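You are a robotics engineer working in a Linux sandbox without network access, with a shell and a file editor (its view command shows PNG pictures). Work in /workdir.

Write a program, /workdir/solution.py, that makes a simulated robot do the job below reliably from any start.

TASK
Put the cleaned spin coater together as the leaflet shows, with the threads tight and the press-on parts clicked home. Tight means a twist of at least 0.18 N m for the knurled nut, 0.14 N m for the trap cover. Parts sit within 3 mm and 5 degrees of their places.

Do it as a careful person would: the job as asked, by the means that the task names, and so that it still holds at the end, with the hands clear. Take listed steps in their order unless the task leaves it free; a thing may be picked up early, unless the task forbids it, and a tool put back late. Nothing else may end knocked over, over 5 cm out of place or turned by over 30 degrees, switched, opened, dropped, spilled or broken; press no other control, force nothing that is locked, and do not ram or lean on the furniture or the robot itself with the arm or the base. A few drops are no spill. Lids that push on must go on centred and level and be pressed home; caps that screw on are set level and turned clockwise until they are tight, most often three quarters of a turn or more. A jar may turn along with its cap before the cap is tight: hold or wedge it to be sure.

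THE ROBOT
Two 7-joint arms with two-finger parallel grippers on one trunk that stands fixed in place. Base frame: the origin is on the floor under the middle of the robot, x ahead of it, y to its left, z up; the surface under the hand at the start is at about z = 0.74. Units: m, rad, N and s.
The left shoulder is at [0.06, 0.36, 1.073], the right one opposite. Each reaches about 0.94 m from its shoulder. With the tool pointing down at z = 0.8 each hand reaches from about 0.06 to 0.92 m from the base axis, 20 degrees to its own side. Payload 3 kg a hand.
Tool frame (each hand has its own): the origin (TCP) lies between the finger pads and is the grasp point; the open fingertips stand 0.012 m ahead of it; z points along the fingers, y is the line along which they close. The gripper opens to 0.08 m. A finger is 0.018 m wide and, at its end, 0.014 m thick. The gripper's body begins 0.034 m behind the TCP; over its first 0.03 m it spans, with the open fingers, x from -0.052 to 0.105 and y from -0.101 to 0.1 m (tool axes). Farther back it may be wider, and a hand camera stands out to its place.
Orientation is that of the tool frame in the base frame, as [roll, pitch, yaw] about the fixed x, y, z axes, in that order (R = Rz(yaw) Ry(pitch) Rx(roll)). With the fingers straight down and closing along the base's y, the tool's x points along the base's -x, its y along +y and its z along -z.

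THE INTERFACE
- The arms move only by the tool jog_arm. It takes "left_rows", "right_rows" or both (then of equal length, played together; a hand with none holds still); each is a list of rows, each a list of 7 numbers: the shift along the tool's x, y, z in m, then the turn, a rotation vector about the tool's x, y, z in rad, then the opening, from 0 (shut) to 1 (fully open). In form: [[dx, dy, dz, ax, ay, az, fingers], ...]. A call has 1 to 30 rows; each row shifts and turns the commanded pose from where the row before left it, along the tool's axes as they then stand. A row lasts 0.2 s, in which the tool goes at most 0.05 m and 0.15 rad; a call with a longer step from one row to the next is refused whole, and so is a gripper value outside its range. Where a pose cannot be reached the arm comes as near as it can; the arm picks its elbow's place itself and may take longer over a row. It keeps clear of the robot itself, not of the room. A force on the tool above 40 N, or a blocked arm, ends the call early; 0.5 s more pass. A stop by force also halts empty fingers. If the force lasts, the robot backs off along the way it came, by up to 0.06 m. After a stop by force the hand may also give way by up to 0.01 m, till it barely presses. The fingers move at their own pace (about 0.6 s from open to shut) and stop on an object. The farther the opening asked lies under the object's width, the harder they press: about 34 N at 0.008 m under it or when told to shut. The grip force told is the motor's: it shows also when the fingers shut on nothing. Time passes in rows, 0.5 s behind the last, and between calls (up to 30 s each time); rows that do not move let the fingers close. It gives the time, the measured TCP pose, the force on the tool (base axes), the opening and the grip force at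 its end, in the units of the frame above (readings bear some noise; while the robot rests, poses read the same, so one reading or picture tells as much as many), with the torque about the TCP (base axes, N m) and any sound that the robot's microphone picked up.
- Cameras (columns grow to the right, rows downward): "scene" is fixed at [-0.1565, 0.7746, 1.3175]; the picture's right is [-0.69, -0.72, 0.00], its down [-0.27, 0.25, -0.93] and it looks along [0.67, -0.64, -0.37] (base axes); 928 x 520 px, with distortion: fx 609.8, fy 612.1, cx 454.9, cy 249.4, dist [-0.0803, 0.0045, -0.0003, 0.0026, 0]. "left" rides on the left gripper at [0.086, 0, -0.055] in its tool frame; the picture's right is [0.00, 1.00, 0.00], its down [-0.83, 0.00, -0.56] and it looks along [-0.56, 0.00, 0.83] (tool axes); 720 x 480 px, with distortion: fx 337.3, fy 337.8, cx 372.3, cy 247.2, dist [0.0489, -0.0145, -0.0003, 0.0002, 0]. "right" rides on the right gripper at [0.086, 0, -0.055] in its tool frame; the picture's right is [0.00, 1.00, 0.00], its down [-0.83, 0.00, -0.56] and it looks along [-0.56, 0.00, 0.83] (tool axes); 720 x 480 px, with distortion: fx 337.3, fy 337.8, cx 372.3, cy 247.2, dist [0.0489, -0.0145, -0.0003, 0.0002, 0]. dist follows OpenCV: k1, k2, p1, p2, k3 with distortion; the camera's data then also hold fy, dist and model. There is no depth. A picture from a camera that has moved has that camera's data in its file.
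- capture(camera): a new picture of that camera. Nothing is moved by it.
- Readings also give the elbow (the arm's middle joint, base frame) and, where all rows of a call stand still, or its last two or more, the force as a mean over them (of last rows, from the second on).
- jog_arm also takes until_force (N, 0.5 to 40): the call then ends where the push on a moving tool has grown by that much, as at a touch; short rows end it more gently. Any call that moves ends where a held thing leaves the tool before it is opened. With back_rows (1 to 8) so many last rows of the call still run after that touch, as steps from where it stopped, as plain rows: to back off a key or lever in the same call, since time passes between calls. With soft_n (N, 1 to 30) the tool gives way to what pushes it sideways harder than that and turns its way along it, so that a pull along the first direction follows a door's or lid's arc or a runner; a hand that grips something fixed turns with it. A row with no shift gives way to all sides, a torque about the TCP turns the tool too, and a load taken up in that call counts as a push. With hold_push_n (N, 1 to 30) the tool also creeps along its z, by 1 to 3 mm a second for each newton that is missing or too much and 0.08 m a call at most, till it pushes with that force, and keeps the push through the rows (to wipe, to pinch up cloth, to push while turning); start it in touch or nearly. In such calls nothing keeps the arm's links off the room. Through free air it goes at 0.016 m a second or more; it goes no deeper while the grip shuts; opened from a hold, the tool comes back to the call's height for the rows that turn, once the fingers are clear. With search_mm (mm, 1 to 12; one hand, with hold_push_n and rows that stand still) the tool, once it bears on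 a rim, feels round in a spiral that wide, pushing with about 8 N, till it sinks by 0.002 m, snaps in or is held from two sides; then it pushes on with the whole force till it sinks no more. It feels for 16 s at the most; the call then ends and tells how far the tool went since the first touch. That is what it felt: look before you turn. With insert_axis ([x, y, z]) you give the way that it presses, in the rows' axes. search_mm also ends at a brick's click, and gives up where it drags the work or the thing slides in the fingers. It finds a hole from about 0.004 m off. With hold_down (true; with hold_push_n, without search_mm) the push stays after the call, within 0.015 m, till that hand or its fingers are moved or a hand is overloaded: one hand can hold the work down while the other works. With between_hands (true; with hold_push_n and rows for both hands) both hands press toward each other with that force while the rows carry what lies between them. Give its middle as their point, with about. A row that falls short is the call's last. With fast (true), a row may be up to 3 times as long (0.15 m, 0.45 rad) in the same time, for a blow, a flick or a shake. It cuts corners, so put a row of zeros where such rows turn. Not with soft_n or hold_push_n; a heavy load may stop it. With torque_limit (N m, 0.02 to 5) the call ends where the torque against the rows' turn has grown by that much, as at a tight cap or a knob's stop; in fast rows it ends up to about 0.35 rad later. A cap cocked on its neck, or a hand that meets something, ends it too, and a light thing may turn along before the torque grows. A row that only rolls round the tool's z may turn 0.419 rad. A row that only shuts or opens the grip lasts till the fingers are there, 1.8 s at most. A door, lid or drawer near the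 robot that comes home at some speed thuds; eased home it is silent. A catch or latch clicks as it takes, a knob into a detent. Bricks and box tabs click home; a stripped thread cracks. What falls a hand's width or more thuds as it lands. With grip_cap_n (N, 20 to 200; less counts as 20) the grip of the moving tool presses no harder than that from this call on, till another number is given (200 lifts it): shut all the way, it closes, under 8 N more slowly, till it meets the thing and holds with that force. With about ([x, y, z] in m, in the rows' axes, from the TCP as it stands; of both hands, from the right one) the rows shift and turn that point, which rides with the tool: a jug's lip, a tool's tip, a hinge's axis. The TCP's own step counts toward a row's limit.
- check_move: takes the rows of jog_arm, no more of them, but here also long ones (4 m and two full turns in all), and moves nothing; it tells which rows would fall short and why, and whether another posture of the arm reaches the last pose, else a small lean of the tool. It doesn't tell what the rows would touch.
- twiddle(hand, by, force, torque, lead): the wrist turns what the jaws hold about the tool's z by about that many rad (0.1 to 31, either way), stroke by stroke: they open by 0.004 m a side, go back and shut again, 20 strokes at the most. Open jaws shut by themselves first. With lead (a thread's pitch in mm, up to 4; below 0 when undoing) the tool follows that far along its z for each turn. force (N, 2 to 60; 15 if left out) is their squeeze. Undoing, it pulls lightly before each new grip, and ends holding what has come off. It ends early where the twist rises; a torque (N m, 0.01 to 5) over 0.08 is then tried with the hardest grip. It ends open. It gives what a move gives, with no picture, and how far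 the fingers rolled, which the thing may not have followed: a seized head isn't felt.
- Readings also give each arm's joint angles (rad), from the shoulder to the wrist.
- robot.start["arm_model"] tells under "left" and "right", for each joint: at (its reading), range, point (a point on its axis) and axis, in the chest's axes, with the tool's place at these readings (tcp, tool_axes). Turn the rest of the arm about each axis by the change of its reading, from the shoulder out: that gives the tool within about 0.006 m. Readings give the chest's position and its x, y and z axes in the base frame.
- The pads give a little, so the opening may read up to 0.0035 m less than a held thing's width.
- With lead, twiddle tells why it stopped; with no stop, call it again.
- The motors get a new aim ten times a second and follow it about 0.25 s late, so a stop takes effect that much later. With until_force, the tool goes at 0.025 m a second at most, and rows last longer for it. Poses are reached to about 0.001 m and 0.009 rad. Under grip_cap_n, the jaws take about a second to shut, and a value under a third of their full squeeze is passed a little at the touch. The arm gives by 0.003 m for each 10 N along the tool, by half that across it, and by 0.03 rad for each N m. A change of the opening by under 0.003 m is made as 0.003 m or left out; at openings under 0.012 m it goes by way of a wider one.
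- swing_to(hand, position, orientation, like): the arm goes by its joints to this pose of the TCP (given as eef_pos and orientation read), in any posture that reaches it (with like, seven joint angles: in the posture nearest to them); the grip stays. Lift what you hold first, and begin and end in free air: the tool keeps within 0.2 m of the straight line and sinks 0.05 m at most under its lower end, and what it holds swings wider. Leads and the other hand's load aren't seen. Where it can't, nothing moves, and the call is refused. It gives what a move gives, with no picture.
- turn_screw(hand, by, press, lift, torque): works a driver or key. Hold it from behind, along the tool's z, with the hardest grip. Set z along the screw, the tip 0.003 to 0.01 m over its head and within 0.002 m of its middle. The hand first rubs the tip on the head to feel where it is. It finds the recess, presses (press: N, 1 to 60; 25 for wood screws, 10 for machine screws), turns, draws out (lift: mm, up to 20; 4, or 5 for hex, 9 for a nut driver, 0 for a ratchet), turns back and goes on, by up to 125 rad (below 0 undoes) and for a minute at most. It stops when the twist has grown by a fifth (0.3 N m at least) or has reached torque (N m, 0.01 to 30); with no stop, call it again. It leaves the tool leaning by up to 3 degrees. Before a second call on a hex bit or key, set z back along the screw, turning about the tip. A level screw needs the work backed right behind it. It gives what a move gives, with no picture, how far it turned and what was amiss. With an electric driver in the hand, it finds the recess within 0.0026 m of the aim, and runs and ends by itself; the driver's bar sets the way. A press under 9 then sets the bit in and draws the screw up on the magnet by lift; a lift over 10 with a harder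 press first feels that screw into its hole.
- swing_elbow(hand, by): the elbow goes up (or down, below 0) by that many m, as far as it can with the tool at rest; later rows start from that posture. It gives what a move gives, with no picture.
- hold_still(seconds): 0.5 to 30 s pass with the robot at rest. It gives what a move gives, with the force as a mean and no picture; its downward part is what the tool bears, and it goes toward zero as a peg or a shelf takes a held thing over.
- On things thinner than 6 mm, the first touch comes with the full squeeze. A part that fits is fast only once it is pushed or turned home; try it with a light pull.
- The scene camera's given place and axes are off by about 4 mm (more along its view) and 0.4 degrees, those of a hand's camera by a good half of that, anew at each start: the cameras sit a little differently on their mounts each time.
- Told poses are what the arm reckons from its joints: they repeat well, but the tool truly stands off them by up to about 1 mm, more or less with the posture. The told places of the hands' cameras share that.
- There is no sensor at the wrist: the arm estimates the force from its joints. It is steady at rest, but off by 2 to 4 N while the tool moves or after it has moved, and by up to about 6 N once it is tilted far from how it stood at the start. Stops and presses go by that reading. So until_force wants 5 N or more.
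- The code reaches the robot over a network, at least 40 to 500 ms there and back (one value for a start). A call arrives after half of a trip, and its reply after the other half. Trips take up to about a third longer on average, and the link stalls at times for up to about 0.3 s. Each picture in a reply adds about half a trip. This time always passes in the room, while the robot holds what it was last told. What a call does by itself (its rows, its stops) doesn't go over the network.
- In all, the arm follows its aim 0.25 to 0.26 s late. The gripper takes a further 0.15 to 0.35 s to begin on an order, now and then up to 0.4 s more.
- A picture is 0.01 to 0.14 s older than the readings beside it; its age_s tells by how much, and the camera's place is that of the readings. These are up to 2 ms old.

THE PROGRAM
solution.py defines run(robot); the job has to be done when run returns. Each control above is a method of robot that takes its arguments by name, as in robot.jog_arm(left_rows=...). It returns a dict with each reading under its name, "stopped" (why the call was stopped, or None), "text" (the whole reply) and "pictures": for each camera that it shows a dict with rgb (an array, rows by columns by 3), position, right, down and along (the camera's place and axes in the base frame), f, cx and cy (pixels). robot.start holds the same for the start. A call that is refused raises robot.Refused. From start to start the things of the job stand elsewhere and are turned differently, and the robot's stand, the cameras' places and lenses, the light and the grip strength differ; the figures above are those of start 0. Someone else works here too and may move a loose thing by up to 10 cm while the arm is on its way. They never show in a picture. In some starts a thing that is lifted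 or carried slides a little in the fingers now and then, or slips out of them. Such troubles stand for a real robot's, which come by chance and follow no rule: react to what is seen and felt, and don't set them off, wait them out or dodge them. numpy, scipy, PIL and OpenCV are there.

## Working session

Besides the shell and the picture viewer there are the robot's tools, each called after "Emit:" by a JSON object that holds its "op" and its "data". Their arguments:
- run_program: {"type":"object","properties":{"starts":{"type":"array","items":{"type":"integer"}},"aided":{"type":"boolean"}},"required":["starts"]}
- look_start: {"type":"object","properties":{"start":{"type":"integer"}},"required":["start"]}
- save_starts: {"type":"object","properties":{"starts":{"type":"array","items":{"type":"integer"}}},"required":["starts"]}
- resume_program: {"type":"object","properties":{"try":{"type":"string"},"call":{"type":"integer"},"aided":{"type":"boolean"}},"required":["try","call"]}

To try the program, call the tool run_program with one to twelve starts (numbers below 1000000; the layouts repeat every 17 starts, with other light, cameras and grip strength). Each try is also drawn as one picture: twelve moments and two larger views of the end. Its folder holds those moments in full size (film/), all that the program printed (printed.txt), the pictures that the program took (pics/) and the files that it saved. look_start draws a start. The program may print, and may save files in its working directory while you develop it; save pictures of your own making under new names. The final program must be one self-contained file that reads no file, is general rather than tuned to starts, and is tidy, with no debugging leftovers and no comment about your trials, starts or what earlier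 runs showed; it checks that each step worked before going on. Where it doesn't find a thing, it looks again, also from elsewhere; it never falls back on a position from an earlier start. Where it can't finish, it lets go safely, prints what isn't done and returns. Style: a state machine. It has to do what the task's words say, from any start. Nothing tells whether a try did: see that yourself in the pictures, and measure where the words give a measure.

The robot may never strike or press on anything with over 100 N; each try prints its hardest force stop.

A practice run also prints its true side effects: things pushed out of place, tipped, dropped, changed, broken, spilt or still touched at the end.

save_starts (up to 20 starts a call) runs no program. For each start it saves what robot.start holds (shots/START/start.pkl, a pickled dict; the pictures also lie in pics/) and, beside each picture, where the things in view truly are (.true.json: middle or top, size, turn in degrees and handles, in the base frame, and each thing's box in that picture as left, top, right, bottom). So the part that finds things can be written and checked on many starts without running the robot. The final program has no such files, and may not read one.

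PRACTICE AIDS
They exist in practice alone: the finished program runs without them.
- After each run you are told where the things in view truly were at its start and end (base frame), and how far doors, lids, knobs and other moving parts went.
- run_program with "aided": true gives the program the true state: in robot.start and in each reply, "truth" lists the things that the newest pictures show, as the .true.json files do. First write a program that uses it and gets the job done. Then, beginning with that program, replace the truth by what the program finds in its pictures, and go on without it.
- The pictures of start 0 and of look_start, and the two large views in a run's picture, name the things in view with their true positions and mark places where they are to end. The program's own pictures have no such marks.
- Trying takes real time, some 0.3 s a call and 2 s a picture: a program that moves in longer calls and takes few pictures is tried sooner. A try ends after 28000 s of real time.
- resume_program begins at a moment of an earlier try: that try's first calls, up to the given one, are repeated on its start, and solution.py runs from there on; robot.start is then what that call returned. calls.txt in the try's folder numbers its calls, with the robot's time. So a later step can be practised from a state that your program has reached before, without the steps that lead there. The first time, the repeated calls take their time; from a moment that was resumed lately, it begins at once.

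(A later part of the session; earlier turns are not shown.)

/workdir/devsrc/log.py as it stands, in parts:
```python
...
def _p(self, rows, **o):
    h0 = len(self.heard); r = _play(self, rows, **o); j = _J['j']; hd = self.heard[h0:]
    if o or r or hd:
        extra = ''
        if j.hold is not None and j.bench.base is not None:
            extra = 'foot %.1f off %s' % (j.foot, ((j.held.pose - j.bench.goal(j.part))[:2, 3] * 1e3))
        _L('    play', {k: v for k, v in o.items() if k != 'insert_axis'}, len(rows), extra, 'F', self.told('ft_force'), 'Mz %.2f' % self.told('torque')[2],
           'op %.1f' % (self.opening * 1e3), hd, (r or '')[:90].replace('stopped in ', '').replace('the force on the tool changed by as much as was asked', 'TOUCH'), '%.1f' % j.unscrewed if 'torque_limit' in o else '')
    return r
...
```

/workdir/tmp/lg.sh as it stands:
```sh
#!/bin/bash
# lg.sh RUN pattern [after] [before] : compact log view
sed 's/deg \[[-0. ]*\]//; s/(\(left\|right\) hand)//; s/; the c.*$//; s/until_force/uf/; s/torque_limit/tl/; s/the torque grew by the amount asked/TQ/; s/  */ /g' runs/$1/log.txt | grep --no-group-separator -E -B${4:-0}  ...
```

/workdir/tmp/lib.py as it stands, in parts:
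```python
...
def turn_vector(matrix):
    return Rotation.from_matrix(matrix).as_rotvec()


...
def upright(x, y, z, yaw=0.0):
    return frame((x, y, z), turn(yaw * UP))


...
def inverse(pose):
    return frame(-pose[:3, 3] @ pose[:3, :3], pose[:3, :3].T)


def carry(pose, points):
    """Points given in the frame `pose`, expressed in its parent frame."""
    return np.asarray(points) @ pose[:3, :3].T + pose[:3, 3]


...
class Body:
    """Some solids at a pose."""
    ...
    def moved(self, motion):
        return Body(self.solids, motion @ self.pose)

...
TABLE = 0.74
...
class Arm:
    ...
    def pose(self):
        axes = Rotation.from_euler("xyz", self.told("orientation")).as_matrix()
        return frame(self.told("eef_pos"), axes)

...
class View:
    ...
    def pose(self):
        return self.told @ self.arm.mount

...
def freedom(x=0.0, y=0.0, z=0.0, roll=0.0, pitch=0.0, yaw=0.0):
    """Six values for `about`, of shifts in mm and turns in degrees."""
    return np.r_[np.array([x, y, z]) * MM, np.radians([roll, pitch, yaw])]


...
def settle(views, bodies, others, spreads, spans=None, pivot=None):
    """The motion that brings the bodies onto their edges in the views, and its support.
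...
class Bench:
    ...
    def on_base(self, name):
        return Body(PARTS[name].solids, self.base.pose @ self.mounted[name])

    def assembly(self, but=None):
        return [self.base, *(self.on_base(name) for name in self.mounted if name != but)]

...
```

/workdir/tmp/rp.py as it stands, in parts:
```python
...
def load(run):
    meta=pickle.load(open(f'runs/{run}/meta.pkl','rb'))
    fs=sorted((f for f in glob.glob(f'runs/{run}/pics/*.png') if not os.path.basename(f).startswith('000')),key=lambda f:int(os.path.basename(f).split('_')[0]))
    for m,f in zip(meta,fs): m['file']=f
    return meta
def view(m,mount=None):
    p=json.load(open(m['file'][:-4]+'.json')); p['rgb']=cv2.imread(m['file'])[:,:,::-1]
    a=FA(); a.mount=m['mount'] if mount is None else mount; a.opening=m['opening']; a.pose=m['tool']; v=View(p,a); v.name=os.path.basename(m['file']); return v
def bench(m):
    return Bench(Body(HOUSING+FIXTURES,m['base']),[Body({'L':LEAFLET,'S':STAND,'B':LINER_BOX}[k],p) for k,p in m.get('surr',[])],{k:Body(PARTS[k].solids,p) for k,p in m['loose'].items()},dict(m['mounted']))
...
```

```bash
cd /workdir && for s in 113 117; do echo "== $s"; W=170 tmp/lg.sh 030_start$s '.' | awk '/^CHOOSE.*(knurled nut)/{c++} /^APPROACH syringe filter/{p=1} p' | grep -v -E 'has_slid|^ press|^(RELEASE|CHOOSE|APPROACH|GRASP)|plan |room|hold \[' | head -60; done
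```

```text
== 113
 fit refit d [-0.5 0.3 0. ] sup 0.72 n 175
 play {'uf': 8.0} 6 F [ 0.4 1. -1.4] Mz 0.20 op 40.6 
 fit refit d [-0.1 0.1 0.2] sup 0.57 n 354
 fit refit d [-0.3 0.8 0. ] sup 0.44 n 138
BRING syringe filter t=1489 call=989 pic=198
 fit refit_base d [ 0.5 0.4 -0.1] deg [ 0. 0. -0.1] sup 0.64 n 388
 fit refit d [2. 0.1 0. ] deg [ 0. 0. -2.1] sup 0.59 n 102
INSERT syringe filter t=1495 call=993 pic=199
 play {'uf': 8} 16 foot 185.8 off [-0.4 0.4] F [ 0.1 -0.2 -2.4] Mz 0.05 op 28.6 row 6 : TOUCH; the 
 play {'hold_push_n': 10, 'search_mm': 4} 10 foot 161.7 off [-0.2 0.2] F [-0.6 0. -1.5] Mz 0.16 op 28.6 row 10 : it sank and bears again, or is held from two sides
 play {'uf': 14} 4 foot 161.0 off [0.3 0.5] F [-2.3 -2.5 10.7] Mz 0.15 op 28.6 
 play {'hold_push_n': 10, 'search_mm': 4} 10 foot 158.6 off [1.5 0.9] F [-1.6 -7. 7.6] Mz 0.02 op 28.6 
 play {'uf': 14} 3 foot 158.1 off [1.6 0.9] F [-1.5 -8.7 15.3] Mz 0.04 op 28.6 
 play {'uf': 8.0} 6 foot 159.1 off [0.3 1. ] F [ 0.4 -1.2 -0.7] Mz 0.02 op 28.6 row 6 : TOUCH; the 
INSPECT syringe filter t=1532 call=1006 pic=199
 fit refit_base d [-0.1 0.2 -0. ] deg [0. 0. 0.2] sup 0.71 n 340
 fit refit d [0.4 0.6 0. ] sup 0.72 n 157
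 fit refit_base d [-0. 0.1 0. ] deg [ 0. 0. -0.1] sup 0.66 n 1639
 fit refit d [ 0.1 -0.1 0. ] sup 0.72 n 324
 fit refit_base d [ 0.1 0. -0.2] sup 0.67 n 2649
 fit refit d [ 0.1 -0. 0. ] sup 0.78 n 334
 fit refit_base d [-0. -0. -0.2] sup 0.66 n 3669
 fit refit d [0.5 0.4 0. ] sup 0.79 n 329
 !!NOTE syringe filter inspect it sits off its place
 mounted knurled nut [0.8 0.2 0. ] 
 fit refit d [-0.1 -0.2 0. ] sup 0.77 n 167
 play {'uf': 8.0} 6 F [ 1.2 -1.6 -1.6] Mz 0.21 op 39.8 
 fit refit d [ 0. -0.4 0.9] sup 0.62 n 320
 fit refit d [-0.7 0.1 0. ] sup 0.51 n 111
BRING syringe filter t=1556 call=1026 pic=206
 fit refit_base d [ 0. -0.4 -0.1] deg [ 0. 0. -0.1] sup 0.75 n 407
 fit refit d [0. 0.2 0. ] deg [ 0. 0. -0.1] sup 0.61 n 101
INSERT syringe filter t=1559 call=1029 pic=207
 play {'uf': 8} 16 foot 163.1 off [0.3 0.3] F [ 0.5 0.9 -2.6] Mz 0.21 op 28.6 row 16 : TOUCH; the 
 play {'uf': 14} 5 foot 163.0 off [0.7 0.4] F [ 0.9 1.3 -1.7] Mz 0.19 op 28.6 row 5 : TOUCH; the 
 play {'hold_push_n': 10, 'search_mm': 4} 10 foot 162.9 off [0.9 0.9] F [0.5 0.9 0.3] Mz 0.14 op 28.6 row 10 : it sank and bears again, or is held from two sides
 play {'uf': 14} 4 foot 162.0 off [1.3 1.1] F [-1.6 -1.8 13.5] Mz 0.06 op 28.6 
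 play {'uf': 8.0} 6 foot 163.0 off [-1.9 1. ] F [3.7 0.9 1.4] Mz 0.13 op 28.6 
INSPECT syringe filter t=1582 call=1041 pic=207
 fit refit_base d [-0.1 0.1 -0.1] deg [ 0. 0. -0.3] sup 0.69 n 337
 fit refit d [-0. 1.6 0. ] sup 0.62 n 157
 mounted syringe filter [-2. 2. 0.1] 
 fit refit d [ 0.2 -0.9 0. ] deg [ 0. 0. -0.2] sup 0.56 n 338
 play {'uf': 8.0} 7 F [-0.1 1.4 -1.6] Mz 0.21 op 31.7 
 fit refit d [0.3 0. 0.4] deg [0. 0. 0.2] sup 0.55 n 636
 fit refit d [-0.7 0.8 0. ] deg [0. 0. 0.2] sup 0.51 n 173
BRING resist syringe t=1597 call=1052 pic=211
 fit refit_base d [-0.4 -1.5 0. ] deg [0. 0. 0.3] sup 0.61 n 1224
 fit refit d [ 2.4 -3.8 0. ] sup 0.76 n 63
INSERT resist syringe t=1607 call=1058 pic=212
 play {'uf': 8} 7 foot 204.0 off [0.2 0.4] F [-0.2 2.6 0.8] Mz 0.11 op 20.8 row 6 : TOUCH; the 
 play {'hold_push_n': 10, 'search_mm': 4} 10 foot 197.5 off [-1. 2.8] F [-1.8 2. 3.2] Mz 0.08 op 20.8 row 10 : it sank and bears again, or is held from two sides
 play {'uf': 14} 3 foot 197.3 off [-0.9 3.1] F [-2.7 1.1 11.2] Mz 0.09 op 20.8 
 play {} 1 foot 196.3 off [-0.6 3.7] F [-3.9 -1.2 20.5] Mz 0.09 op 20.8 snap 
 play {'uf': 8.0} 5 foot 196.3 off [-2.4 2.6] F [3. 3.3 3.5] Mz 0.07 op 20.8 
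INSPECT resist syringe t=1629 call=1073 pic=212
 fit refit_base d [0.3 1.1 0.2] sup 0.56 n 1139
 fit refit d [ 1.8 -0.2 0. ] sup 0.69 n 320
 fit refit_base d [-0.4 0.5 0.4] deg [0. 0. 0.2] sup 0.61 n 2536
 fit refit d [1.3 0.1 0. ] sup 0.64 n 618
== 117
 fit refit d [0. 0.2 0. ] sup 0.71 n 179
 play {'uf': 8.0} 7 F [ 1.4 -0.6 -1.2] Mz 0.09 op 40.3 
 fit refit d [-0.2 0.1 0.2] sup 0.59 n 368
 fit refit d [0.5 0.8 0. ] sup 0.47 n 147
BRING syringe filter t=1307 call=993 pic=119
 fit refit_base d [-0.1 1.5 0. ] sup 0.69 n 290
 fit refit d [ 0.1 -0.5 0. ] deg [ 0. 0. -0.9] sup 0.69 n 88
INSERT syringe filter t=1313 call=997 pic=120
 play {'uf': 8} 16 foot 186.9 off [0. 0.5] F [2.7 0. 1.1] Mz 0.05 op 28.4 row 5 : TOUCH
 play {'hold_push_n': 10, 'search_mm': 4} 10 foot 177.6 off [-0. -1.6] F [1.4 0.3 0.6] Mz 0.00 op 28.4 row 10 : it sank and bears again, or is held from two sides
 play {'uf': 14} 10 foot 161.5 off [-0.1 -2.6] F [-0.6 -1.4 -0.2] Mz 0.10 op 28.4 row 10 : TOUCH; the 
 play {'uf': 8.0} 2 foot 161.5 off [-0.1 -2.4] F [ 0.9 -2.6 -0.8] Mz 0.10 op 28.4 
INSPECT syringe filter t=1329 call=1006 pic=120
 fit refit_base d [-0. -0.5 -0.2] deg [0. 0. 0.2] sup 0.63 n 351
 fit refit d [-1.7 2. 0. ] sup 0.76 n 156
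 mounted syringe filter [-0.8 1.5 0.2] 
 fit refit d [0.5 0.9 0. ] sup 0.52 n 350
 play {'uf': 8.0} 7 F [2.1 1.3 0.5] Mz 0.19 op 31.7 
 fit refit d [ 0.9 -0.5 0.7] sup 0.52 n 676
 fit refit d [1.3 0.8 0. ] deg [0. 0. 1.3] sup 0.47 n 251
OFFER resist syringe t=1363 call=1017 pic=124
 meet [ 450. -150. 930.] [ 1.9 -4.6 -8.7] [-9.5 3.1 -0.7] final True cpu 16
TAKE resist syringe t=1373 call=1022 pic=126
 fit take d [ 0.7 1. -0.1] deg [-0. 0.1 0. ] sup 0.48 n 303
 fit take d [ 0.1 1.2 -0.1] deg [-0. 0.1 0. ] sup 0.51 n 614
 fit take d [-1.2 -0.6 0.5] sup 0.54 n 908
 play {'uf': 8.0} 7 foot 184.6 off [ 32. -234.7] F [ 0.7 -1. -4.4] Mz 0.12 op 32.4 
BRING resist syringe t=1402 call=1043 pic=129
BRING resist syringe t=1406 call=1047 pic=130
 fit refit_base d [0. 0.1 0.2] deg [ 0. 0. -0.3] sup 0.60 n 1820
 fit refit d [1.7 0.2 0. ] sup 0.73 n 168
INSERT resist syringe t=1408 call=1050 pic=131
 play {'uf': 8} 8 foot 199.6 off [0.1 0.2] F [ 0.4 -0.2 -0.5] Mz 0.03 op 22.0 row 7 : TOUCH; the 
 play {} 1 foot 197.7 off [-0.3 0.4] F [-1.8 -3.1 20.1] Mz 0.15 op 22.0 snap 
 play {'uf': 8.0} 2 foot 197.9 off [-0.8 -0.5] F [ 0.5 0.6 -1.8] Mz 0.08 op 22.0 
INSPECT resist syringe t=1422 call=1062 pic=131
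 fit refit_base d [-0.2 -0.3 0.3] deg [0. 0. 0.1] sup 0.59 n 1768
 fit refit d [-0.6 -0. 0. ] sup 0.60 n 318
 mounted resist syringe [-0.3 1.5 -0.3] 
 fit refit d [-0.3 0.1 0. ] sup 0.70 n 138
 play {'uf': 8.0} 6 F [-0.9 -0.9 -0.3] Mz 0.09 op 38.9 
 fit refit d [0. 0. 0.3] sup 0.60 n 273
 fit refit d [-0.3 -0.4 0. ] sup 0.51 n 82
BRING syringe head t=1438 call=1074 pic=135
 fit refit_base d [-0.2 -0. -0. ] deg [0. 0. 0.1] sup 0.60 n 1982
 fit refit d [-0.1 -0. 0. ] sup 0.52 n 309
INSERT syringe head t=1446 call=1079 pic=136
 play {'uf': 8} 6 foot 269.3 off [0.6 0.5] F [ 0.5 0.7 -0.6] Mz 0.13 op 27.7 row 6 : TOUCH; the 
 play {} 1 foot 263.8 off [0.4 0. ] F [ 0.9 0.5 12.8] Mz 0.11 op 27.7 snap 
 play {'uf': 8.0} 2 foot 264.1 off [ 0.6 -1.5] F [ 0.5 1.8 -0.1] Mz 0.25 op 27.7 
INSPECT syringe head t=1459 call=1091 pic=136
 fit refit_base d [ 0.2 -0.1 0.1] sup 0.60 n 2039
 fit refit d [-0.2 1.9 0. ] sup 0.68 n 138
 mounted syringe head [-0.2 1.9 -0.1] 
FINISH t=1459 call=1092 pic=137
```

```bash
cd /workdir && for d in runs/02[238]_* runs/030_*; do echo -n "$(basename $d) "; grep -E 'mounted (dispense|syringe|resist)' $d/log.txt | awk '{printf "%s;", $0}' | sed 's/ *mounted //g; s/[a-z]* \([a-z]*\) \[/\1[/g; s/  */ /g'; echo; done
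```

```text
022_start36 arm[ 2.9 0.4 -0.2] 0.1;filter[1.3 1.5 0.5] ;syringe[1.1 1.3 0.1] ;
022_start39 arm[ 0.7 -0.2 0.1] -0.5;filter[-1.5 -0.5 0. ] ;syringe[ 0.4 -1.6 0.1] ;head[ 0. -1.5 -0.1] ;
022_start62 arm[ 0.4 0.1 -0.2] -0.2;filter[-1.2 -0.1 0. ] ;filter[-1.2 -0.1 0. ] ;filter[-1.2 -0.1 0. ] ;filter[-1.2 -0.1 0. ] ;
022_start68 arm[-0.3 -0. 0.2] -0.0;filter[-1.5 1.4 0.4] ;filter[-1.5 1.4 0.4] ;filter[-1.5 1.4 0.4] ;filter[-1.5 1.4 0.4] ;
022_start71 
022_start78 arm[ 0.4 -0.2 0. ] 0.2;filter[ 1.4 1.3 -0. ] ;syringe[ 0.8 2. -0.4] ;head[ 0.1 1.1 -0.5] ;
022_start80 
022_start83 arm[0.1 0.2 0.1] -0.2;filter[-0.8 2.9 0.3] ;syringe[0.1 3.1 0.2] ;head[-0.6 3.2 -0.2] ;
023_start85 arm[0.3 0.1 0. ] 0.1;filter[-0.9 -0.4 0.1] ;syringe[ 1. 0.6 -0.4] ;head[0.3 0. 0.1] ;
023_start87 arm[0.6 0.2 0. ] 0.4;filter[ 1.8 1.5 -0.5] ;syringe[0.5 1.3 0.2] ;head[ 0.3 1.8 -0.4] ;
023_start88 arm[-0.2 -0.2 0.4] -0.3;filter[1.6 0.2 0.4] ;syringe[ 0.3 -1.9 -0.1] ;head[ 0. -0.4 0.5] ;
023_start90 arm[0.3 0.3 0.3] -0.2;filter[-1.8 0.4 0.1] ;syringe[ 0.7 -1.3 -0.2] ;head[-0.1 -0.1 -0. ] ;
023_start91 arm[-0.4 0.1 0.2] -0.4;filter[-0.4 2.3 0. ] ;syringe[-0.8 2.2 0.1] ;head[-0.4 2. 0.1] ;
023_start92 arm[-0.4 0.1 -0.2] -0.2;filter[-1.2 0.5 -0.2] ;syringe[1. 0.9 0.3] ;head[0.6 0.7 0.1] ;
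023_start96 arm[ 0.3 -0.3 0.1] 0.4;filter[-1.6 0.9 -0.1] ;syringe[ 0.4 1.7 -0. ] ;head[ 0. 1.2 -0.2] ;
023_start99 arm[-0.1 0.6 0.4] 0.3;filter[ 1. 1.4 -0.3] ;syringe[-0.5 1.4 0.4] ;head[-1.4 1.2 -0.2] ;
028_start102 arm[1.1 0. 0. ] 0.2;filter[-1. 0.7 0.3] ;syringe[-0.8 0.6 0.7] ;head[-0.5 1.1 0.3] ;
028_start103 arm[ 0.6 -0. 0.2] 0.3;filter[ 1.7 0.5 -0.2] ;syringe[-0.8 2.1 -0. ] ;head[-0.8 1.7 0.1] ;
028_start105 arm[0.2 0.1 0.2] -0.0;filter[ 2.1 1.5 -0. ] ;syringe[-0.2 0.3 0.3] ;head[-0.6 0.9 0.6] ;
028_start106 arm[ 0.2 -0.2 -0.1] 0.3;filter[-0.6 -0.2 -0. ] ;syringe[ 0.6 0.6 -0.3] ;head[ 0.7 0.4 -0.2] ;
028_start110 arm[0.3 0. 0.2] -0.5;filter[ 0. -0.9 0. ] ;syringe[ 1.2 -1.9 0.1] ;head[ 0.6 -1. -0.3] ;
028_start111 arm[ 0.4 -0.3 -0.1] 0.3;filter[-1.6 0.8 -0.2] ;syringe[ 1.3 -0.8 -0.1] ;head[-0.4 1.6 -0.5] ;
028_start112 
028_start114 arm[ 0.2 -0.4 0.3] -0.2;filter[0.8 0.1 0.3] ;syringe[ 0.5 -0.1 -0. ] ;head[-1. 0.8 0.2] ;
030_start104 arm[ 0.7 0.1 -0.2] 0.2;filter[ 2.1 1.1 -0.4] ;syringe[ 0.8 -0.1 0.5] ;head[ 0. 0.7 -0.5] ;
030_start107 arm[ 0.5 -0.3 0.1] 0.4;filter[-1. 1. 0.2] ;syringe[ 0.5 -0.7 -0.1] ;head[0.6 0.8 0.2] ;
030_start108 arm[-0.6 -0.3 -0.4] -0.1;filter[-0.8 -0.8 -0.2] ;syringe[-0.9 1. -0.5] ;head[-0.4 0. 0. ] ;
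030_start109 arm[-0.9 0.3 -0. ] 0.2;filter[-1.4 -0.3 0. ] ;syringe[2.1 0.6 0.2] ;head[ 0.1 0.2 -0. ] ;
030_start113 arm[ 0.7 0.3 -0.1] 0.2;filter[-2. 2. 0.1] ;syringe[ 0.5 2.2 -0.3] ;head[ 0.2 2.8 -0.1] ;
030_start115 arm[ 0.4 0.4 -0.3] 0.1;filter[-2.6 0.1 -0.2] ;syringe[-0.5 1.8 -0.4] ;head[0.5 0.6 0. ] ;
030_start117 arm[0.9 0.3 0. ] -0.4;filter[-0.8 1.5 0.2] ;syringe[-0.3 1.5 -0.3] ;head[-0.2 1.9 -0.1] ;
030_start118 arm[ 0.3 -0.2 0.3] -0.2;filter[0.3 2.1 0.2] ;syringe[0.5 1.8 0.7] ;head[ 0.2 0. -0.5] ;
```

View /workdir/runs/030_start113/film.png

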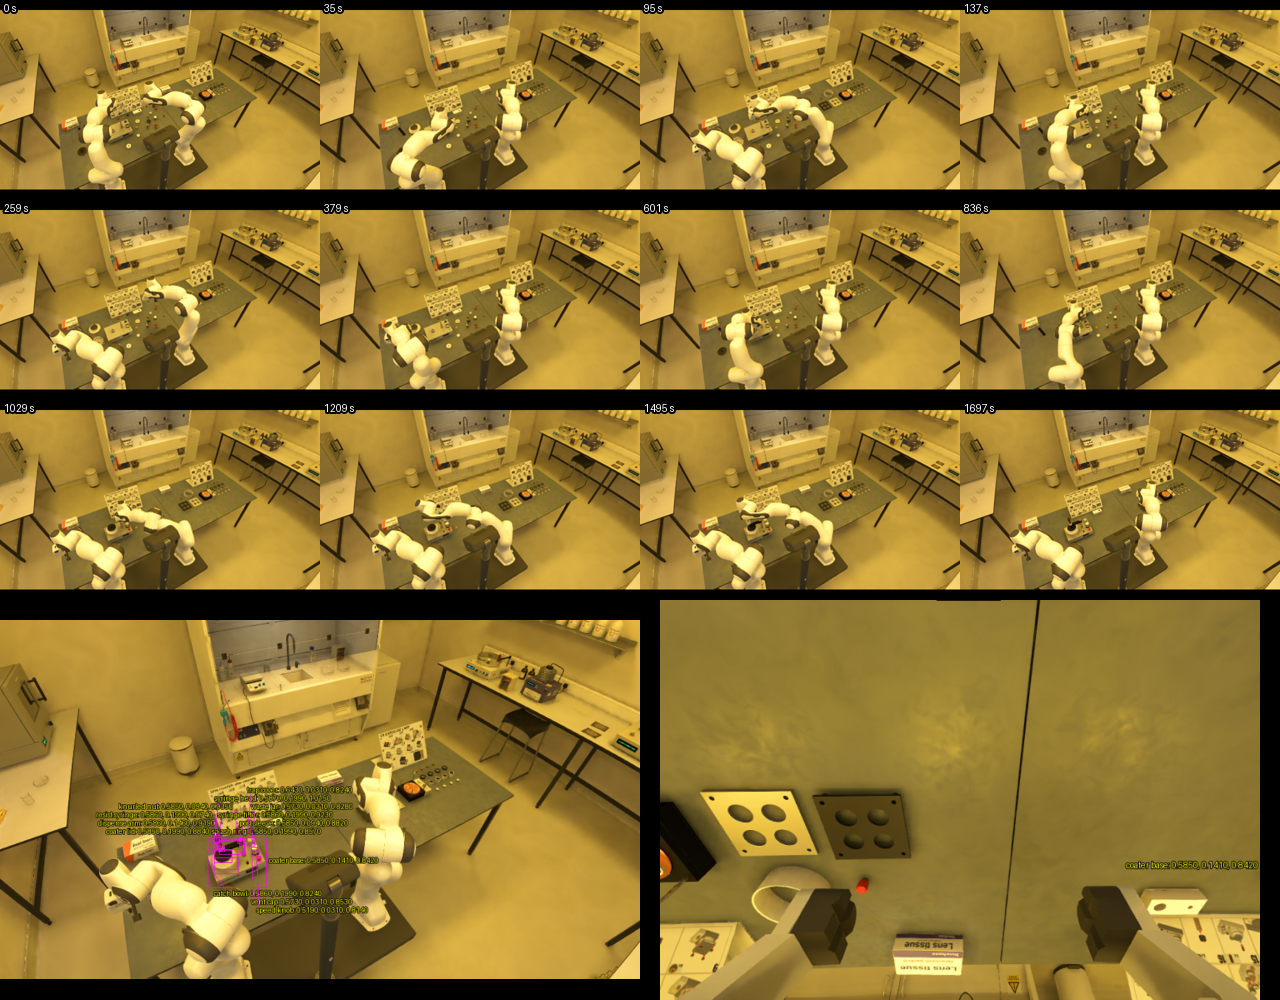

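```bash
cd /workdir && cat tmp/rp.py; grep -n -E '^(INSPECT|CHOOSE|APPROACH) (syringe filter|resist syringe|syringe head)' runs/030_start113/log.txt; for d in runs/02[38]_* runs/030_*; do echo -n "$(basename $d) "; awk '/^INSERT syringe filter/{p=1} /^RELEASE/{p=0} p' $d/log.txt | grep -o -E "(hold_push|foot [0-9.]+ off \[[^]]*\])" | sed 's/foot //; s/ off//; s/  */ /g; s/hold_push/S/' | tr '\n' ' '; echo; done
```

```text
from dev import *
def load(run):
    meta=pickle.load(open(f'runs/{run}/meta.pkl','rb'))
    fs=sorted((f for f in glob.glob(f'runs/{run}/pics/*.png') if not os.path.basename(f).startswith('000')),key=lambda f:int(os.path.basename(f).split('_')[0]))
    for m,f in zip(meta,fs): m['file']=f
    return meta
def view(m,mount=None):
    p=json.load(open(m['file'][:-4]+'.json')); p['rgb']=cv2.imread(m['file'])[:,:,::-1]
    a=FA(); a.mount=m['mount'] if mount is None else mount; a.opening=m['opening']; a.pose=m['tool']; v=View(p,a); v.name=os.path.basename(m['file']); return v
def bench(m):
    return Bench(Body(HOUSING+FIXTURES,m['base']),[Body({'L':LEAFLET,'S':STAND,'B':LINER_BOX}[k],p) for k,p in m.get('surr',[])],{k:Body(PARTS[k].solids,p) for k,p in m['loose'].items()},dict(m['mounted']))
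def dd(motion,pivot):
    d=inverse(pivot)@motion@pivot; return np.r_[d[:3,3]*1e3,np.degrees(turn_vector(d[:3,:3]))].round(1)
539:APPROACH syringe filter t=1473 call=978 pic=195
562:INSPECT syringe filter t=1532 call=1006 pic=199
573:CHOOSE syringe filter t=1546 call=1017 pic=203
575:APPROACH syringe filter t=1546 call=1017 pic=203
597:INSPECT syringe filter t=1582 call=1041 pic=207
601:CHOOSE syringe filter t=1582 call=1042 pic=208
603:APPROACH resist syringe t=1582 call=1042 pic=208
629:INSPECT resist syringe t=1629 call=1073 pic=212
637:CHOOSE resist syringe t=1640 call=1082 pic=215
639:APPROACH syringe head t=1640 call=1082 pic=215
665:INSPECT syringe head t=1690 call=1117 pic=219
023_start85 162.6 [0.3 0.6] 161.8 [0.5 0.8] S 159.4 [-5.5 0.6] 159.3 [-5.2 0.7] 159.0 [-3.4 0.7] 
023_start87 181.4 [ 0.4 -0.1] S 173.8 [0.5 0.4] 161.0 [ 1.2 -0.6] 161.7 [-0.2 -0.3] 
023_start88 179.5 [1.1 0.6] S 171.9 [ 0. -0.7] 162.7 [-0.5 -2.3] S 161.9 [1.2 3.1] 162.1 [1.3 3. ] 162.2 [1. 1.2] 
023_start90 185.2 [0.7 0.1] S 162.5 [0.7 0.3] 160.7 [1. 1.3] 
023_start91 180.3 [1. 0.] S 173.8 [0.3 1. ] 161.6 [1.9 0. ] 161.6 [1.8 0.3] 
023_start92 180.3 [0.2 0.4] S 161.7 [-0.4 0.2] 160.9 [0. 1.1] 
023_start96 171.8 [-0.2 0.4] S 162.0 [-0.1 0.3] 161.9 [0.3 0.4] S 161.1 [2.8 0.5] 161.0 [2.8 0.6] 160.9 [-0. 0.8] 
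023_start99 160.9 [ 0.1 -0. ] 161.1 [-0.5 -0. ] 
028_start102 184.8 [-0.4 0.5] S 162.0 [0.3 0.9] 161.8 [0.9 1. ] S 161.9 [0.4 2. ] 161.3 [1.2 2.2] 162.0 [0.5 1.3] 
028_start103 172.2 [-0.1 0.5] S 160.7 [-0. 0.3] 160.0 [0.3 0. ] 160.0 [-0.2 -0.6] 
028_start105 180.0 [0.7 0.4] S 173.9 [0.7 0.1] 163.6 [1.7 0.7] S 163.3 [0.9 0.3] 163.3 [1.1 0.8] 163.6 [ 0.6 -0. ] 
028_start106 161.6 [ 0.6 -0.1] 161.8 [-1.1 -0.3] 
028_start110 179.5 [ 0.4 -0.2] S 173.3 [1.1 1.7] 161.7 [1.5 1.9] 161.8 [1.3 2.8] 
028_start111 184.3 [-0.7 -0.2] S 161.7 [0.2 0. ] 161.7 [0.3 0.2] 
028_start112 
028_start114 161.2 [ 0.1 -0.4] 
030_start104 168.3 [0.3 0.3] S 161.3 [1. 0.2] 161.3 [2. 0.1] 161.4 [0.5 0.4] 
030_start107 179.0 [0.6 0.3] S 161.1 [-0.3 0.3] 160.5 [0. 1.3] 
030_start108 186.4 [-0.4 -0.5] S 180.4 [-1.1 0.1] 176.3 [-0.5 -0.7] S 173.5 [ 1.6 -1.5] 173.4 [ 1.5 -1.3] S 172.8 [-1.5 -2.7] 169.6 [-1. -2.8] 217.8 [-1.3 -2.9] 181.2 [-0.1 -0.5] S 175.5 [ 1.8 -1.5] 174.1 [ 1.7 -1.5] S 172.9 [-1.3 -0.3] 166.4 [-0.3 -1.2] S 161.2 [-0.2 -2.1] 158.3 [ 0.2 -2.5] 158.8 [-0.5 -1.8] 
030_start109 169.1 [0.7 0. ] S 162.2 [0.7 0.1] 162.5 [0.8 0.9] S 159.4 [ 1.6 -0.7] 158.9 [1.3 0.1] 
030_start113 185.8 [-0.4 0.4] S 161.7 [-0.2 0.2] 161.0 [0.3 0.5] S 158.6 [1.5 0.9] 158.1 [1.6 0.9] 159.1 [0.3 1. ] 163.1 [0.3 0.3] 163.0 [0.7 0.4] S 162.9 [0.9 0.9] 162.0 [1.3 1.1] 163.0 [-1.9 1. ] 
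030_start115 176.5 [ 0.3 -0. ] S 168.5 [1.1 0.7] 161.3 [1.1 1.1] 161.3 [1.1 1.1] 
030_start117 186.9 [0. 0.5] S 177.6 [-0. -1.6] 161.5 [-0.1 -2.6] 161.5 [-0.1 -2.4] 
030_start118 181.7 [ 0.1 -0.2] S 176.2 [-2.9 -0.7] 175.7 [-2.8 -1.1] S 169.1 [-1.5 -0.6] 161.3 [-0.6 -1.2] 
```

```bash
cd /workdir && W=150 tmp/lg.sh 030_start108 '.' | awk '/^APPROACH syringe filter/{p=1} /^APPROACH resist/{p=0} p' | grep -v -E 'has_slid' | head -48; cat > tmp/u1.py <<'E'
from rp import *
M=load('030_start113'); 
for pics in ([200,201,202,203],[208]):
    m=M[pics[-1]-1]; b=bench(m); vs=[view(M[i-1]) for i in pics]; body=b.loose['syringe filter']
    body=Body(body.solids,upright(*body.pose[:2,3],TABLE+.160))
    for k in range(2):
        mo,s=settle(vs,[body],b.assembly(),freedom(3,3,3*(len(pics)>1),2,2),freedom(3,3,3*(len(pics)>1))); body=body.moved(mo)
    print((inverse(b.base.pose)@body.pose)[:3,3]*1e3,body.pose[:3,2],b.base.pose[2,3],s)
    arm=b.on_base('dispense arm'); mo,s=settle(vs,[arm],[body,*b.assembly('dispense arm')],freedom(2,2,2,1,1,2),freedom(2,2,2)); p=inverse(b.base.pose)@mo@arm.pose
    print('arm',p[:3,3]*1e3,np.degrees(turn_vector(p[:3,:3])),carry(p,np.array([-.105,0,.016]))*1e3,s)
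E
python tmp/u1.py
```

```text
APPROACH syringe filter t=1206 call=755 pic=127
 fit refit d [ 0.6 -0.3 0. ] sup 0.68 n 177
GRASP syringe filter t=1213 call=759 pic=128
 play {'uf': 8.0} 6 F [0. 1.1 2. ] Mz 0.07 op 40.1 
 fit refit d [-0.1 0.1 0.4] sup 0.60 n 357
 fit refit d [0.7 0.2 0. ] sup 0.50 n 140
 hold [-0.2 1. 37.8] op 28.7 gf 24.4
BRING syringe filter t=1220 call=765 pic=130
 room 5.0 q [ 0.5 0. -0. 2.2 0. 0.9 0.9] planned [ 0.4 0. -0. 2.2 0. 0.9 0.9]
BRING syringe filter t=1224 call=768 pic=131
 fit refit_base d [0. 0. 0.4] sup 0.69 n 1145
 fit refit d [0.7 1.5 0. ] deg [ 0. 0. -0.8] sup 0.72 n 153
 room 5.3 q [ 0.5 0. -0. 2.2 0. 0.9 0.9] planned [ 0.4 0. -0. 2.2 0. 0.9 0.9]
INSERT syringe filter t=1227 call=771 pic=132
 play {'uf': 8} 16 foot 186.4 off [-0.4 -0.5] F [-1.8 2.4 1.2] Mz 0.04 op 28.7 row 5 : TOUCH
 play {'hold_push_n': 10, 'search_mm': 4} 10 foot 180.4 off [-1.1 0.1] F [-0.8 -0.1 0.8] Mz 0.11 op 28.7 row 10 : it sank and bears again, or is held 
 play {'uf': 14} 11 foot 176.3 off [-0.5 -0.7] F [ 0.6 -1. -1.7] Mz 0.27 op 28.7 row 6 : TOUCH
 play {'hold_push_n': 10, 'search_mm': 4} 10 foot 173.5 off [ 1.6 -1.5] F [ 1. -0.6 0. ] Mz 0.21 op 28.7 row 10 : it sank and bears again, or is held 
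 play {'uf': 14} 9 foot 173.4 off [ 1.5 -1.3] F [0.4 1.1 1.1] Mz 0.22 op 28.7 row 4 : TOUCH
 play {'hold_push_n': 10, 'search_mm': 4} 10 foot 172.8 off [-1.5 -2.7] F [1.3 1.4 0.4] Mz 0.14 op 28.8 row 10 : it sank and bears again, or is held f
 play {'uf': 14} 8 foot 169.6 off [-1. -2.8] F [ 1.5 0.3 -2.8] Mz 0.17 op 28.8 row 5 : TOUCH
 !!NOTE syringe filter insert it does not go in
RECOVER syringe filter t=1260 call=781 pic=132
 play {'uf': 25} 3 foot 217.8 off [-1.3 -2.9] F [ 1.9 -0.4 -0.6] Mz 0.09 op 28.8 
BRING syringe filter t=1264 call=783 pic=132
 room 4.9 q [ 0.5 -0. 0. 2.3 0. 0.9 -2.2] planned [ 0.5 -0. 0. 2.3 0. 0.9 -2.2]
BRING syringe filter t=1271 call=787 pic=133
 room 4.2 q [0.4 0. 0. 2.2 0.1 1. 0.9] planned [ 0.4 0. -0. 2.2 0.1 1. 0.8]
BRING syringe filter t=1279 call=791 pic=134
 room 4.4 q [ 0.4 -0.1 0.1 2.3 -0.1 0.9 -2.1] planned [ 0.5 -0.1 0. 2.3 -0.1 0.9 -2.1]
BRING syringe filter t=1286 call=795 pic=135
 fit refit_base d [ 0.1 -0.1 0.4] deg [ 0. 0. -0.2] sup 0.72 n 401
 fit refit d [-0.1 -0.7 0. ] deg [0. 0. 1.1] sup 0.73 n 109
 room 4.4 q [ 0.4 -0.1 0.1 2.3 -0.1 0.9 -2.1] planned [ 0.5 -0.1 0. 2.3 -0.1 0.9 -2.1]
INSERT syringe filter t=1289 call=798 pic=136
 play {'uf': 8} 16 foot 181.2 off [-0.1 -0.5] F [2.5 0.3 0.2] Mz 0.05 op 28.8 row 7 : TOUCH
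 play {'hold_push_n': 10, 'search_mm': 4} 10 foot 175.5 off [ 1.8 -1.5] F [ 1.5 -2.7 0.8] Mz 0.02 op 28.7 row 10 : it sank and bears again, or is held
 play {'uf': 14} 10 foot 174.1 off [ 1.7 -1.5] F [ 0.1 -1.1 -1.1] Mz 0.09 op 28.7 row 5 : TOUCH
 play {'hold_push_n': 10, 'search_mm': 4} 10 foot 172.9 off [-1.3 -0.3] F [-0.2 0.6 0.9] Mz 0.20 op 28.7 row 10 : it sank and bears again, or is held 
 play {'uf': 14} 8 foot 166.4 off [-0.3 -1.2] F [ 1. 0.2 -3.7] Mz 0.15 op 28.7 row 6 : TOUCH
 play {'hold_push_n': 10, 'search_mm': 4} 10 foot 161.2 off [-0.2 -2.1] F [-1.1 0.3 10.9] Mz 0.12 op 28.7 
 play {'uf': 14} 4 foot 158.3 off [ 0.2 -2.5] F [-3. 0.7 20.1] Mz 0.23 op 28.7 
 play {'uf': 8.0} 3 foot 158.8 off [-0.5 -1.8] F [-2.3 -2.8 11.5] Mz 0.05 op 28.7 
RELEASE syringe filter t=1342 call=811 pic=136
 MOVE ERR 7.0 mm 0 mrad move [ 0.4 0. 0.1 2.3 -0.1 0.7 -2.1] 
INSPECT syringe filter t=1346 call=813 pic=136
 fit refit_base d [0.1 0. 0.2] sup 0.78 n 362
 fit refit d [-0.1 0.5 0. ] sup 0.71 n 159
[-57.82   4.6  161.18] [ 0. -0.  1.] 0.74 0.7719686419757193
arm [ 47.52   0.22 170.35] [ 0.1  -0.03 -2.56] [-57.38   4.88 186.29] 0.6566844489718877
[-58.47   1.87 160.02] [0.   0.04 1.  ] 0.74 0.6089377387211613
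arm [ 46.78   0.42 169.69] [-0.   -0.16 -1.14] [-58.25   2.51 185.4 ] 0.7144944961182884
```

```bash
cd /workdir && for d in runs/02[38]_* runs/030_*; do awk -v d=$(basename $d) '/^INSERT (syringe filter|resist syringe)/{p=1; n=$3} /^RELEASE/{ if(p && last ~ /until_force.: 8.0/) print d, n, prev, "=>", last; p=0} p&&/play/{prev=last; last=$0}' $d/log.txt | sed -E "s/play \{[^}]*\}//g; s/Mz [-0-9.]* op [0-9.]*//g; s/stopped in//; s/\((left|right) hand\)//g; s/; the[^=]*//g; s/row [0-9]* *: it sank[^=]*/S /; s/  */ /g; s/_start/:/" | cut -c1-150; done
```

```text
023:85 filter 3 foot 159.3 off [-5.2 0.7] F [-1. 1. 16.7] => 4 foot 159.0 off [-3.4 0.7] F [-3.7 1.2 8.3] 
023:85 syringe 4 foot 198.8 off [-2.2 2.5] F [-2.3 0.4 14.6] snap => 3 foot 199.1 off [-1.6 2.2] F [-2.1 5. 0.9] 
023:87 filter 9 foot 161.0 off [ 1.2 -0.6] F [-2.2 1.2 12.6] => 4 foot 161.7 off [-0.2 -0.3] F [ 1.7 1.6 -0.4] 
023:88 filter 4 foot 162.1 off [1.3 3. ] F [-3.5 1.7 5.5] row 4 : TOUCH=> 4 foot 162.2 off [1. 1.2] F [-1.7 4.9 6.7] 
023:88 syringe 12 foot 197.0 off [1.2 1.9] F [ 1.2 -0.8 3.1] snap row 11 : TOUCH=> 2 foot 197.0 off [1.2 1.9] F [ 0.9 -1.1 3. ] 
023:91 filter 9 foot 161.6 off [1.9 0. ] F [-2.1 -0.3 2.1] row 9 : TOUCH=> 2 foot 161.6 off [1.8 0.3] F [2.1 1.5 2.3] 
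023:91 syringe 12 foot 196.2 off [ 0.4 -0.1] F [ 0.6 -2. 0.2] snap row 12 : TOUCH=> 5 foot 197.7 off [ 0.1 -2. ] F [-1.2 2.6 1.9] 
023:92 syringe 3 foot 197.8 off [1.7 1.7] F [ 1.2 -2.7 2.2] snap row 3 : TOUCH=> 3 foot 198.2 off [0.2 1.2] F [ 4.2 -2.7 3.5] 
023:96 filter 4 foot 161.0 off [2.8 0.6] F [-3.6 -7.1 13. ] => 4 foot 160.9 off [-0. 0.8] F [ 2.9 -1. -0.2] 
023:96 syringe 11 foot 196.0 off [0.7 0.3] F [-1.1 -0.7 22. ] snap => 3 foot 196.3 off [-0.1 -0.5] F [4.4 2.9 0.5] 
023:99 filter 16 foot 160.9 off [ 0.1 -0. ] F [-2.7 -0.8 1.2] row 15 : TOUCH=> 3 foot 161.1 off [-0.5 -0. ] F [ 1.9 -0.4 0.1] 
023:99 syringe 11 foot 195.7 off [0.9 0.8] F [-5.4 -0.8 19.8] snap => 3 foot 196.1 off [-0.2 0.8] F [ 0.1 1.7 -0.4] 
028:102 filter 4 foot 161.3 off [1.2 2.2] F [-1.6 -3. 13.1] => 4 foot 162.0 off [0.5 1.3] F [3.4 3.3 0.5] 
028:102 syringe 1 foot 195.9 off [ 1. -0.7] F [ 2.5 1.4 18.4] snap => 2 foot 196.3 off [-0.1 -0.3] F [4.9 2.4 3.3] 
028:103 filter 4 foot 160.0 off [0.3 0. ] F [ 1.2 0.1 -0.6] row 4 : TOUCH=> 3 foot 160.0 off [-0.2 -0.6] F [ 3.4 2.1 -0.1] 
028:103 syringe 1 foot 196.1 off [-0.1 -0.2] F [-1.4 -4.1 18.9] snap => 3 foot 196.3 off [-0.3 -1.1] F [1.2 2.9 1.3] 
028:105 filter 5 foot 163.3 off [1.1 0.8] F [0.5 1.1 2.3] row 5 : TOUCH=> 3 foot 163.6 off [ 0.6 -0. ] F [0.3 0. 0.9] row 3 : TOUCH
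028:105 syringe 1 foot 195.0 off [2.4 3.3] F [ 1.5 -4.7 14.6] snap => 2 foot 195.2 off [1.9 2.9] F [ 4.9 -4.6 1.7] 
028:106 filter 16 foot 161.6 off [ 0.6 -0.1] F [-0.8 0.6 2. ] row 16 : TOUCH=> 3 foot 161.8 off [-1.1 -0.3] F [2.3 2.2 2. ] 
028:106 syringe 1 foot 195.5 off [2.3 2.5] F [-2.6 -5.1 22.3] snap => 4 foot 195.7 off [0.6 1.5] F [ 3.8 -0.7 4.1] 
028:110 filter 9 foot 161.7 off [1.5 1.9] F [-3.7 -2.1 4.3] row 9 : TOUCH=> 2 foot 161.8 off [1.3 2.8] F [-0.7 -3.5 4.4] 
028:111 syringe 1 foot 196.3 off [2.5 3.3] F [-1.4 1.8 17.6] snap => 3 foot 196.7 off [1.7 2.8] F [1.5 3. 4. ] 
028:114 syringe 1 foot 197.7 off [ 0.1 -0.7] F [-5.6 0.7 22.5] snap => 2 foot 198.0 off [ 0.5 -0.3] F [-2.5 -2.4 5.3] 
030:104 filter 4 foot 161.3 off [2. 0.1] F [1.7 1.1 3.5] row 4 : TOUCH=> 4 foot 161.4 off [0.5 0.4] F [ 6.8 -0.2 1.7] 
030:104 syringe 1 foot 196.4 off [0.8 0.4] F [-0.3 1. 16.5] snap => 3 foot 196.7 off [-0.2 1.8] F [ 0.9 -4.9 2.2] 
030:108 filter 4 foot 158.3 off [ 0.2 -2.5] F [-3. 0.7 20.1] => 3 foot 158.8 off [-0.5 -1.8] F [-2.3 -2.8 11.5] 
030:109 syringe 3 foot 198.2 off [ 1.1 -0.3] F [-1.6 -4.8 4. ] row 3 : TOUCH=> 3 foot 198.4 off [0.2 0.4] F [ 1.6 -4.3 3.3] 
030:113 filter 3 foot 158.1 off [1.6 0.9] F [-1.5 -8.7 15.3] => 6 foot 159.1 off [0.3 1. ] F [ 0.4 -1.2 -0.7] row 6 : TOUCH
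030:113 filter 4 foot 162.0 off [1.3 1.1] F [-1.6 -1.8 13.5] => 6 foot 163.0 off [-1.9 1. ] F [3.7 0.9 1.4] 
030:113 syringe 1 foot 196.3 off [-0.6 3.7] F [-3.9 -1.2 20.5] snap => 5 foot 196.3 off [-2.4 2.6] F [3. 3.3 3.5] 
030:115 filter 7 foot 161.3 off [1.1 1.1] F [0.3 1. 1.8] row 7 : TOUCH=> 2 foot 161.3 off [1.1 1.1] F [3.2 1.8 1.9] 
030:115 syringe 7 foot 197.0 off [-0.1 0.9] F [ 0.8 4.6 -1.6] snap row 7 : TOUCH=> 2 foot 196.9 off [-0.7 0.9] F [ 1.6 3.4 -1.4] 
030:117 filter 10 foot 161.5 off [-0.1 -2.6] F [-0.6 -1.4 -0.2] row 10 : TOUCH=> 2 foot 161.5 off [-0.1 -2.4] F [ 0.9 -2.6 -0.8] 
030:117 syringe 1 foot 197.7 off [-0.3 0.4] F [-1.8 -3.1 20.1] snap => 2 foot 197.9 off [-0.8 -0.5] F [ 0.5 0.6 -1.8] 
030:118 syringe 1 foot 196.4 off [0.5 0. ] F [-4.2 0.9 11.6] snap => 3 foot 196.5 off [ 0.6 -0.4] F [-3.6 3.8 -3.8] 
```

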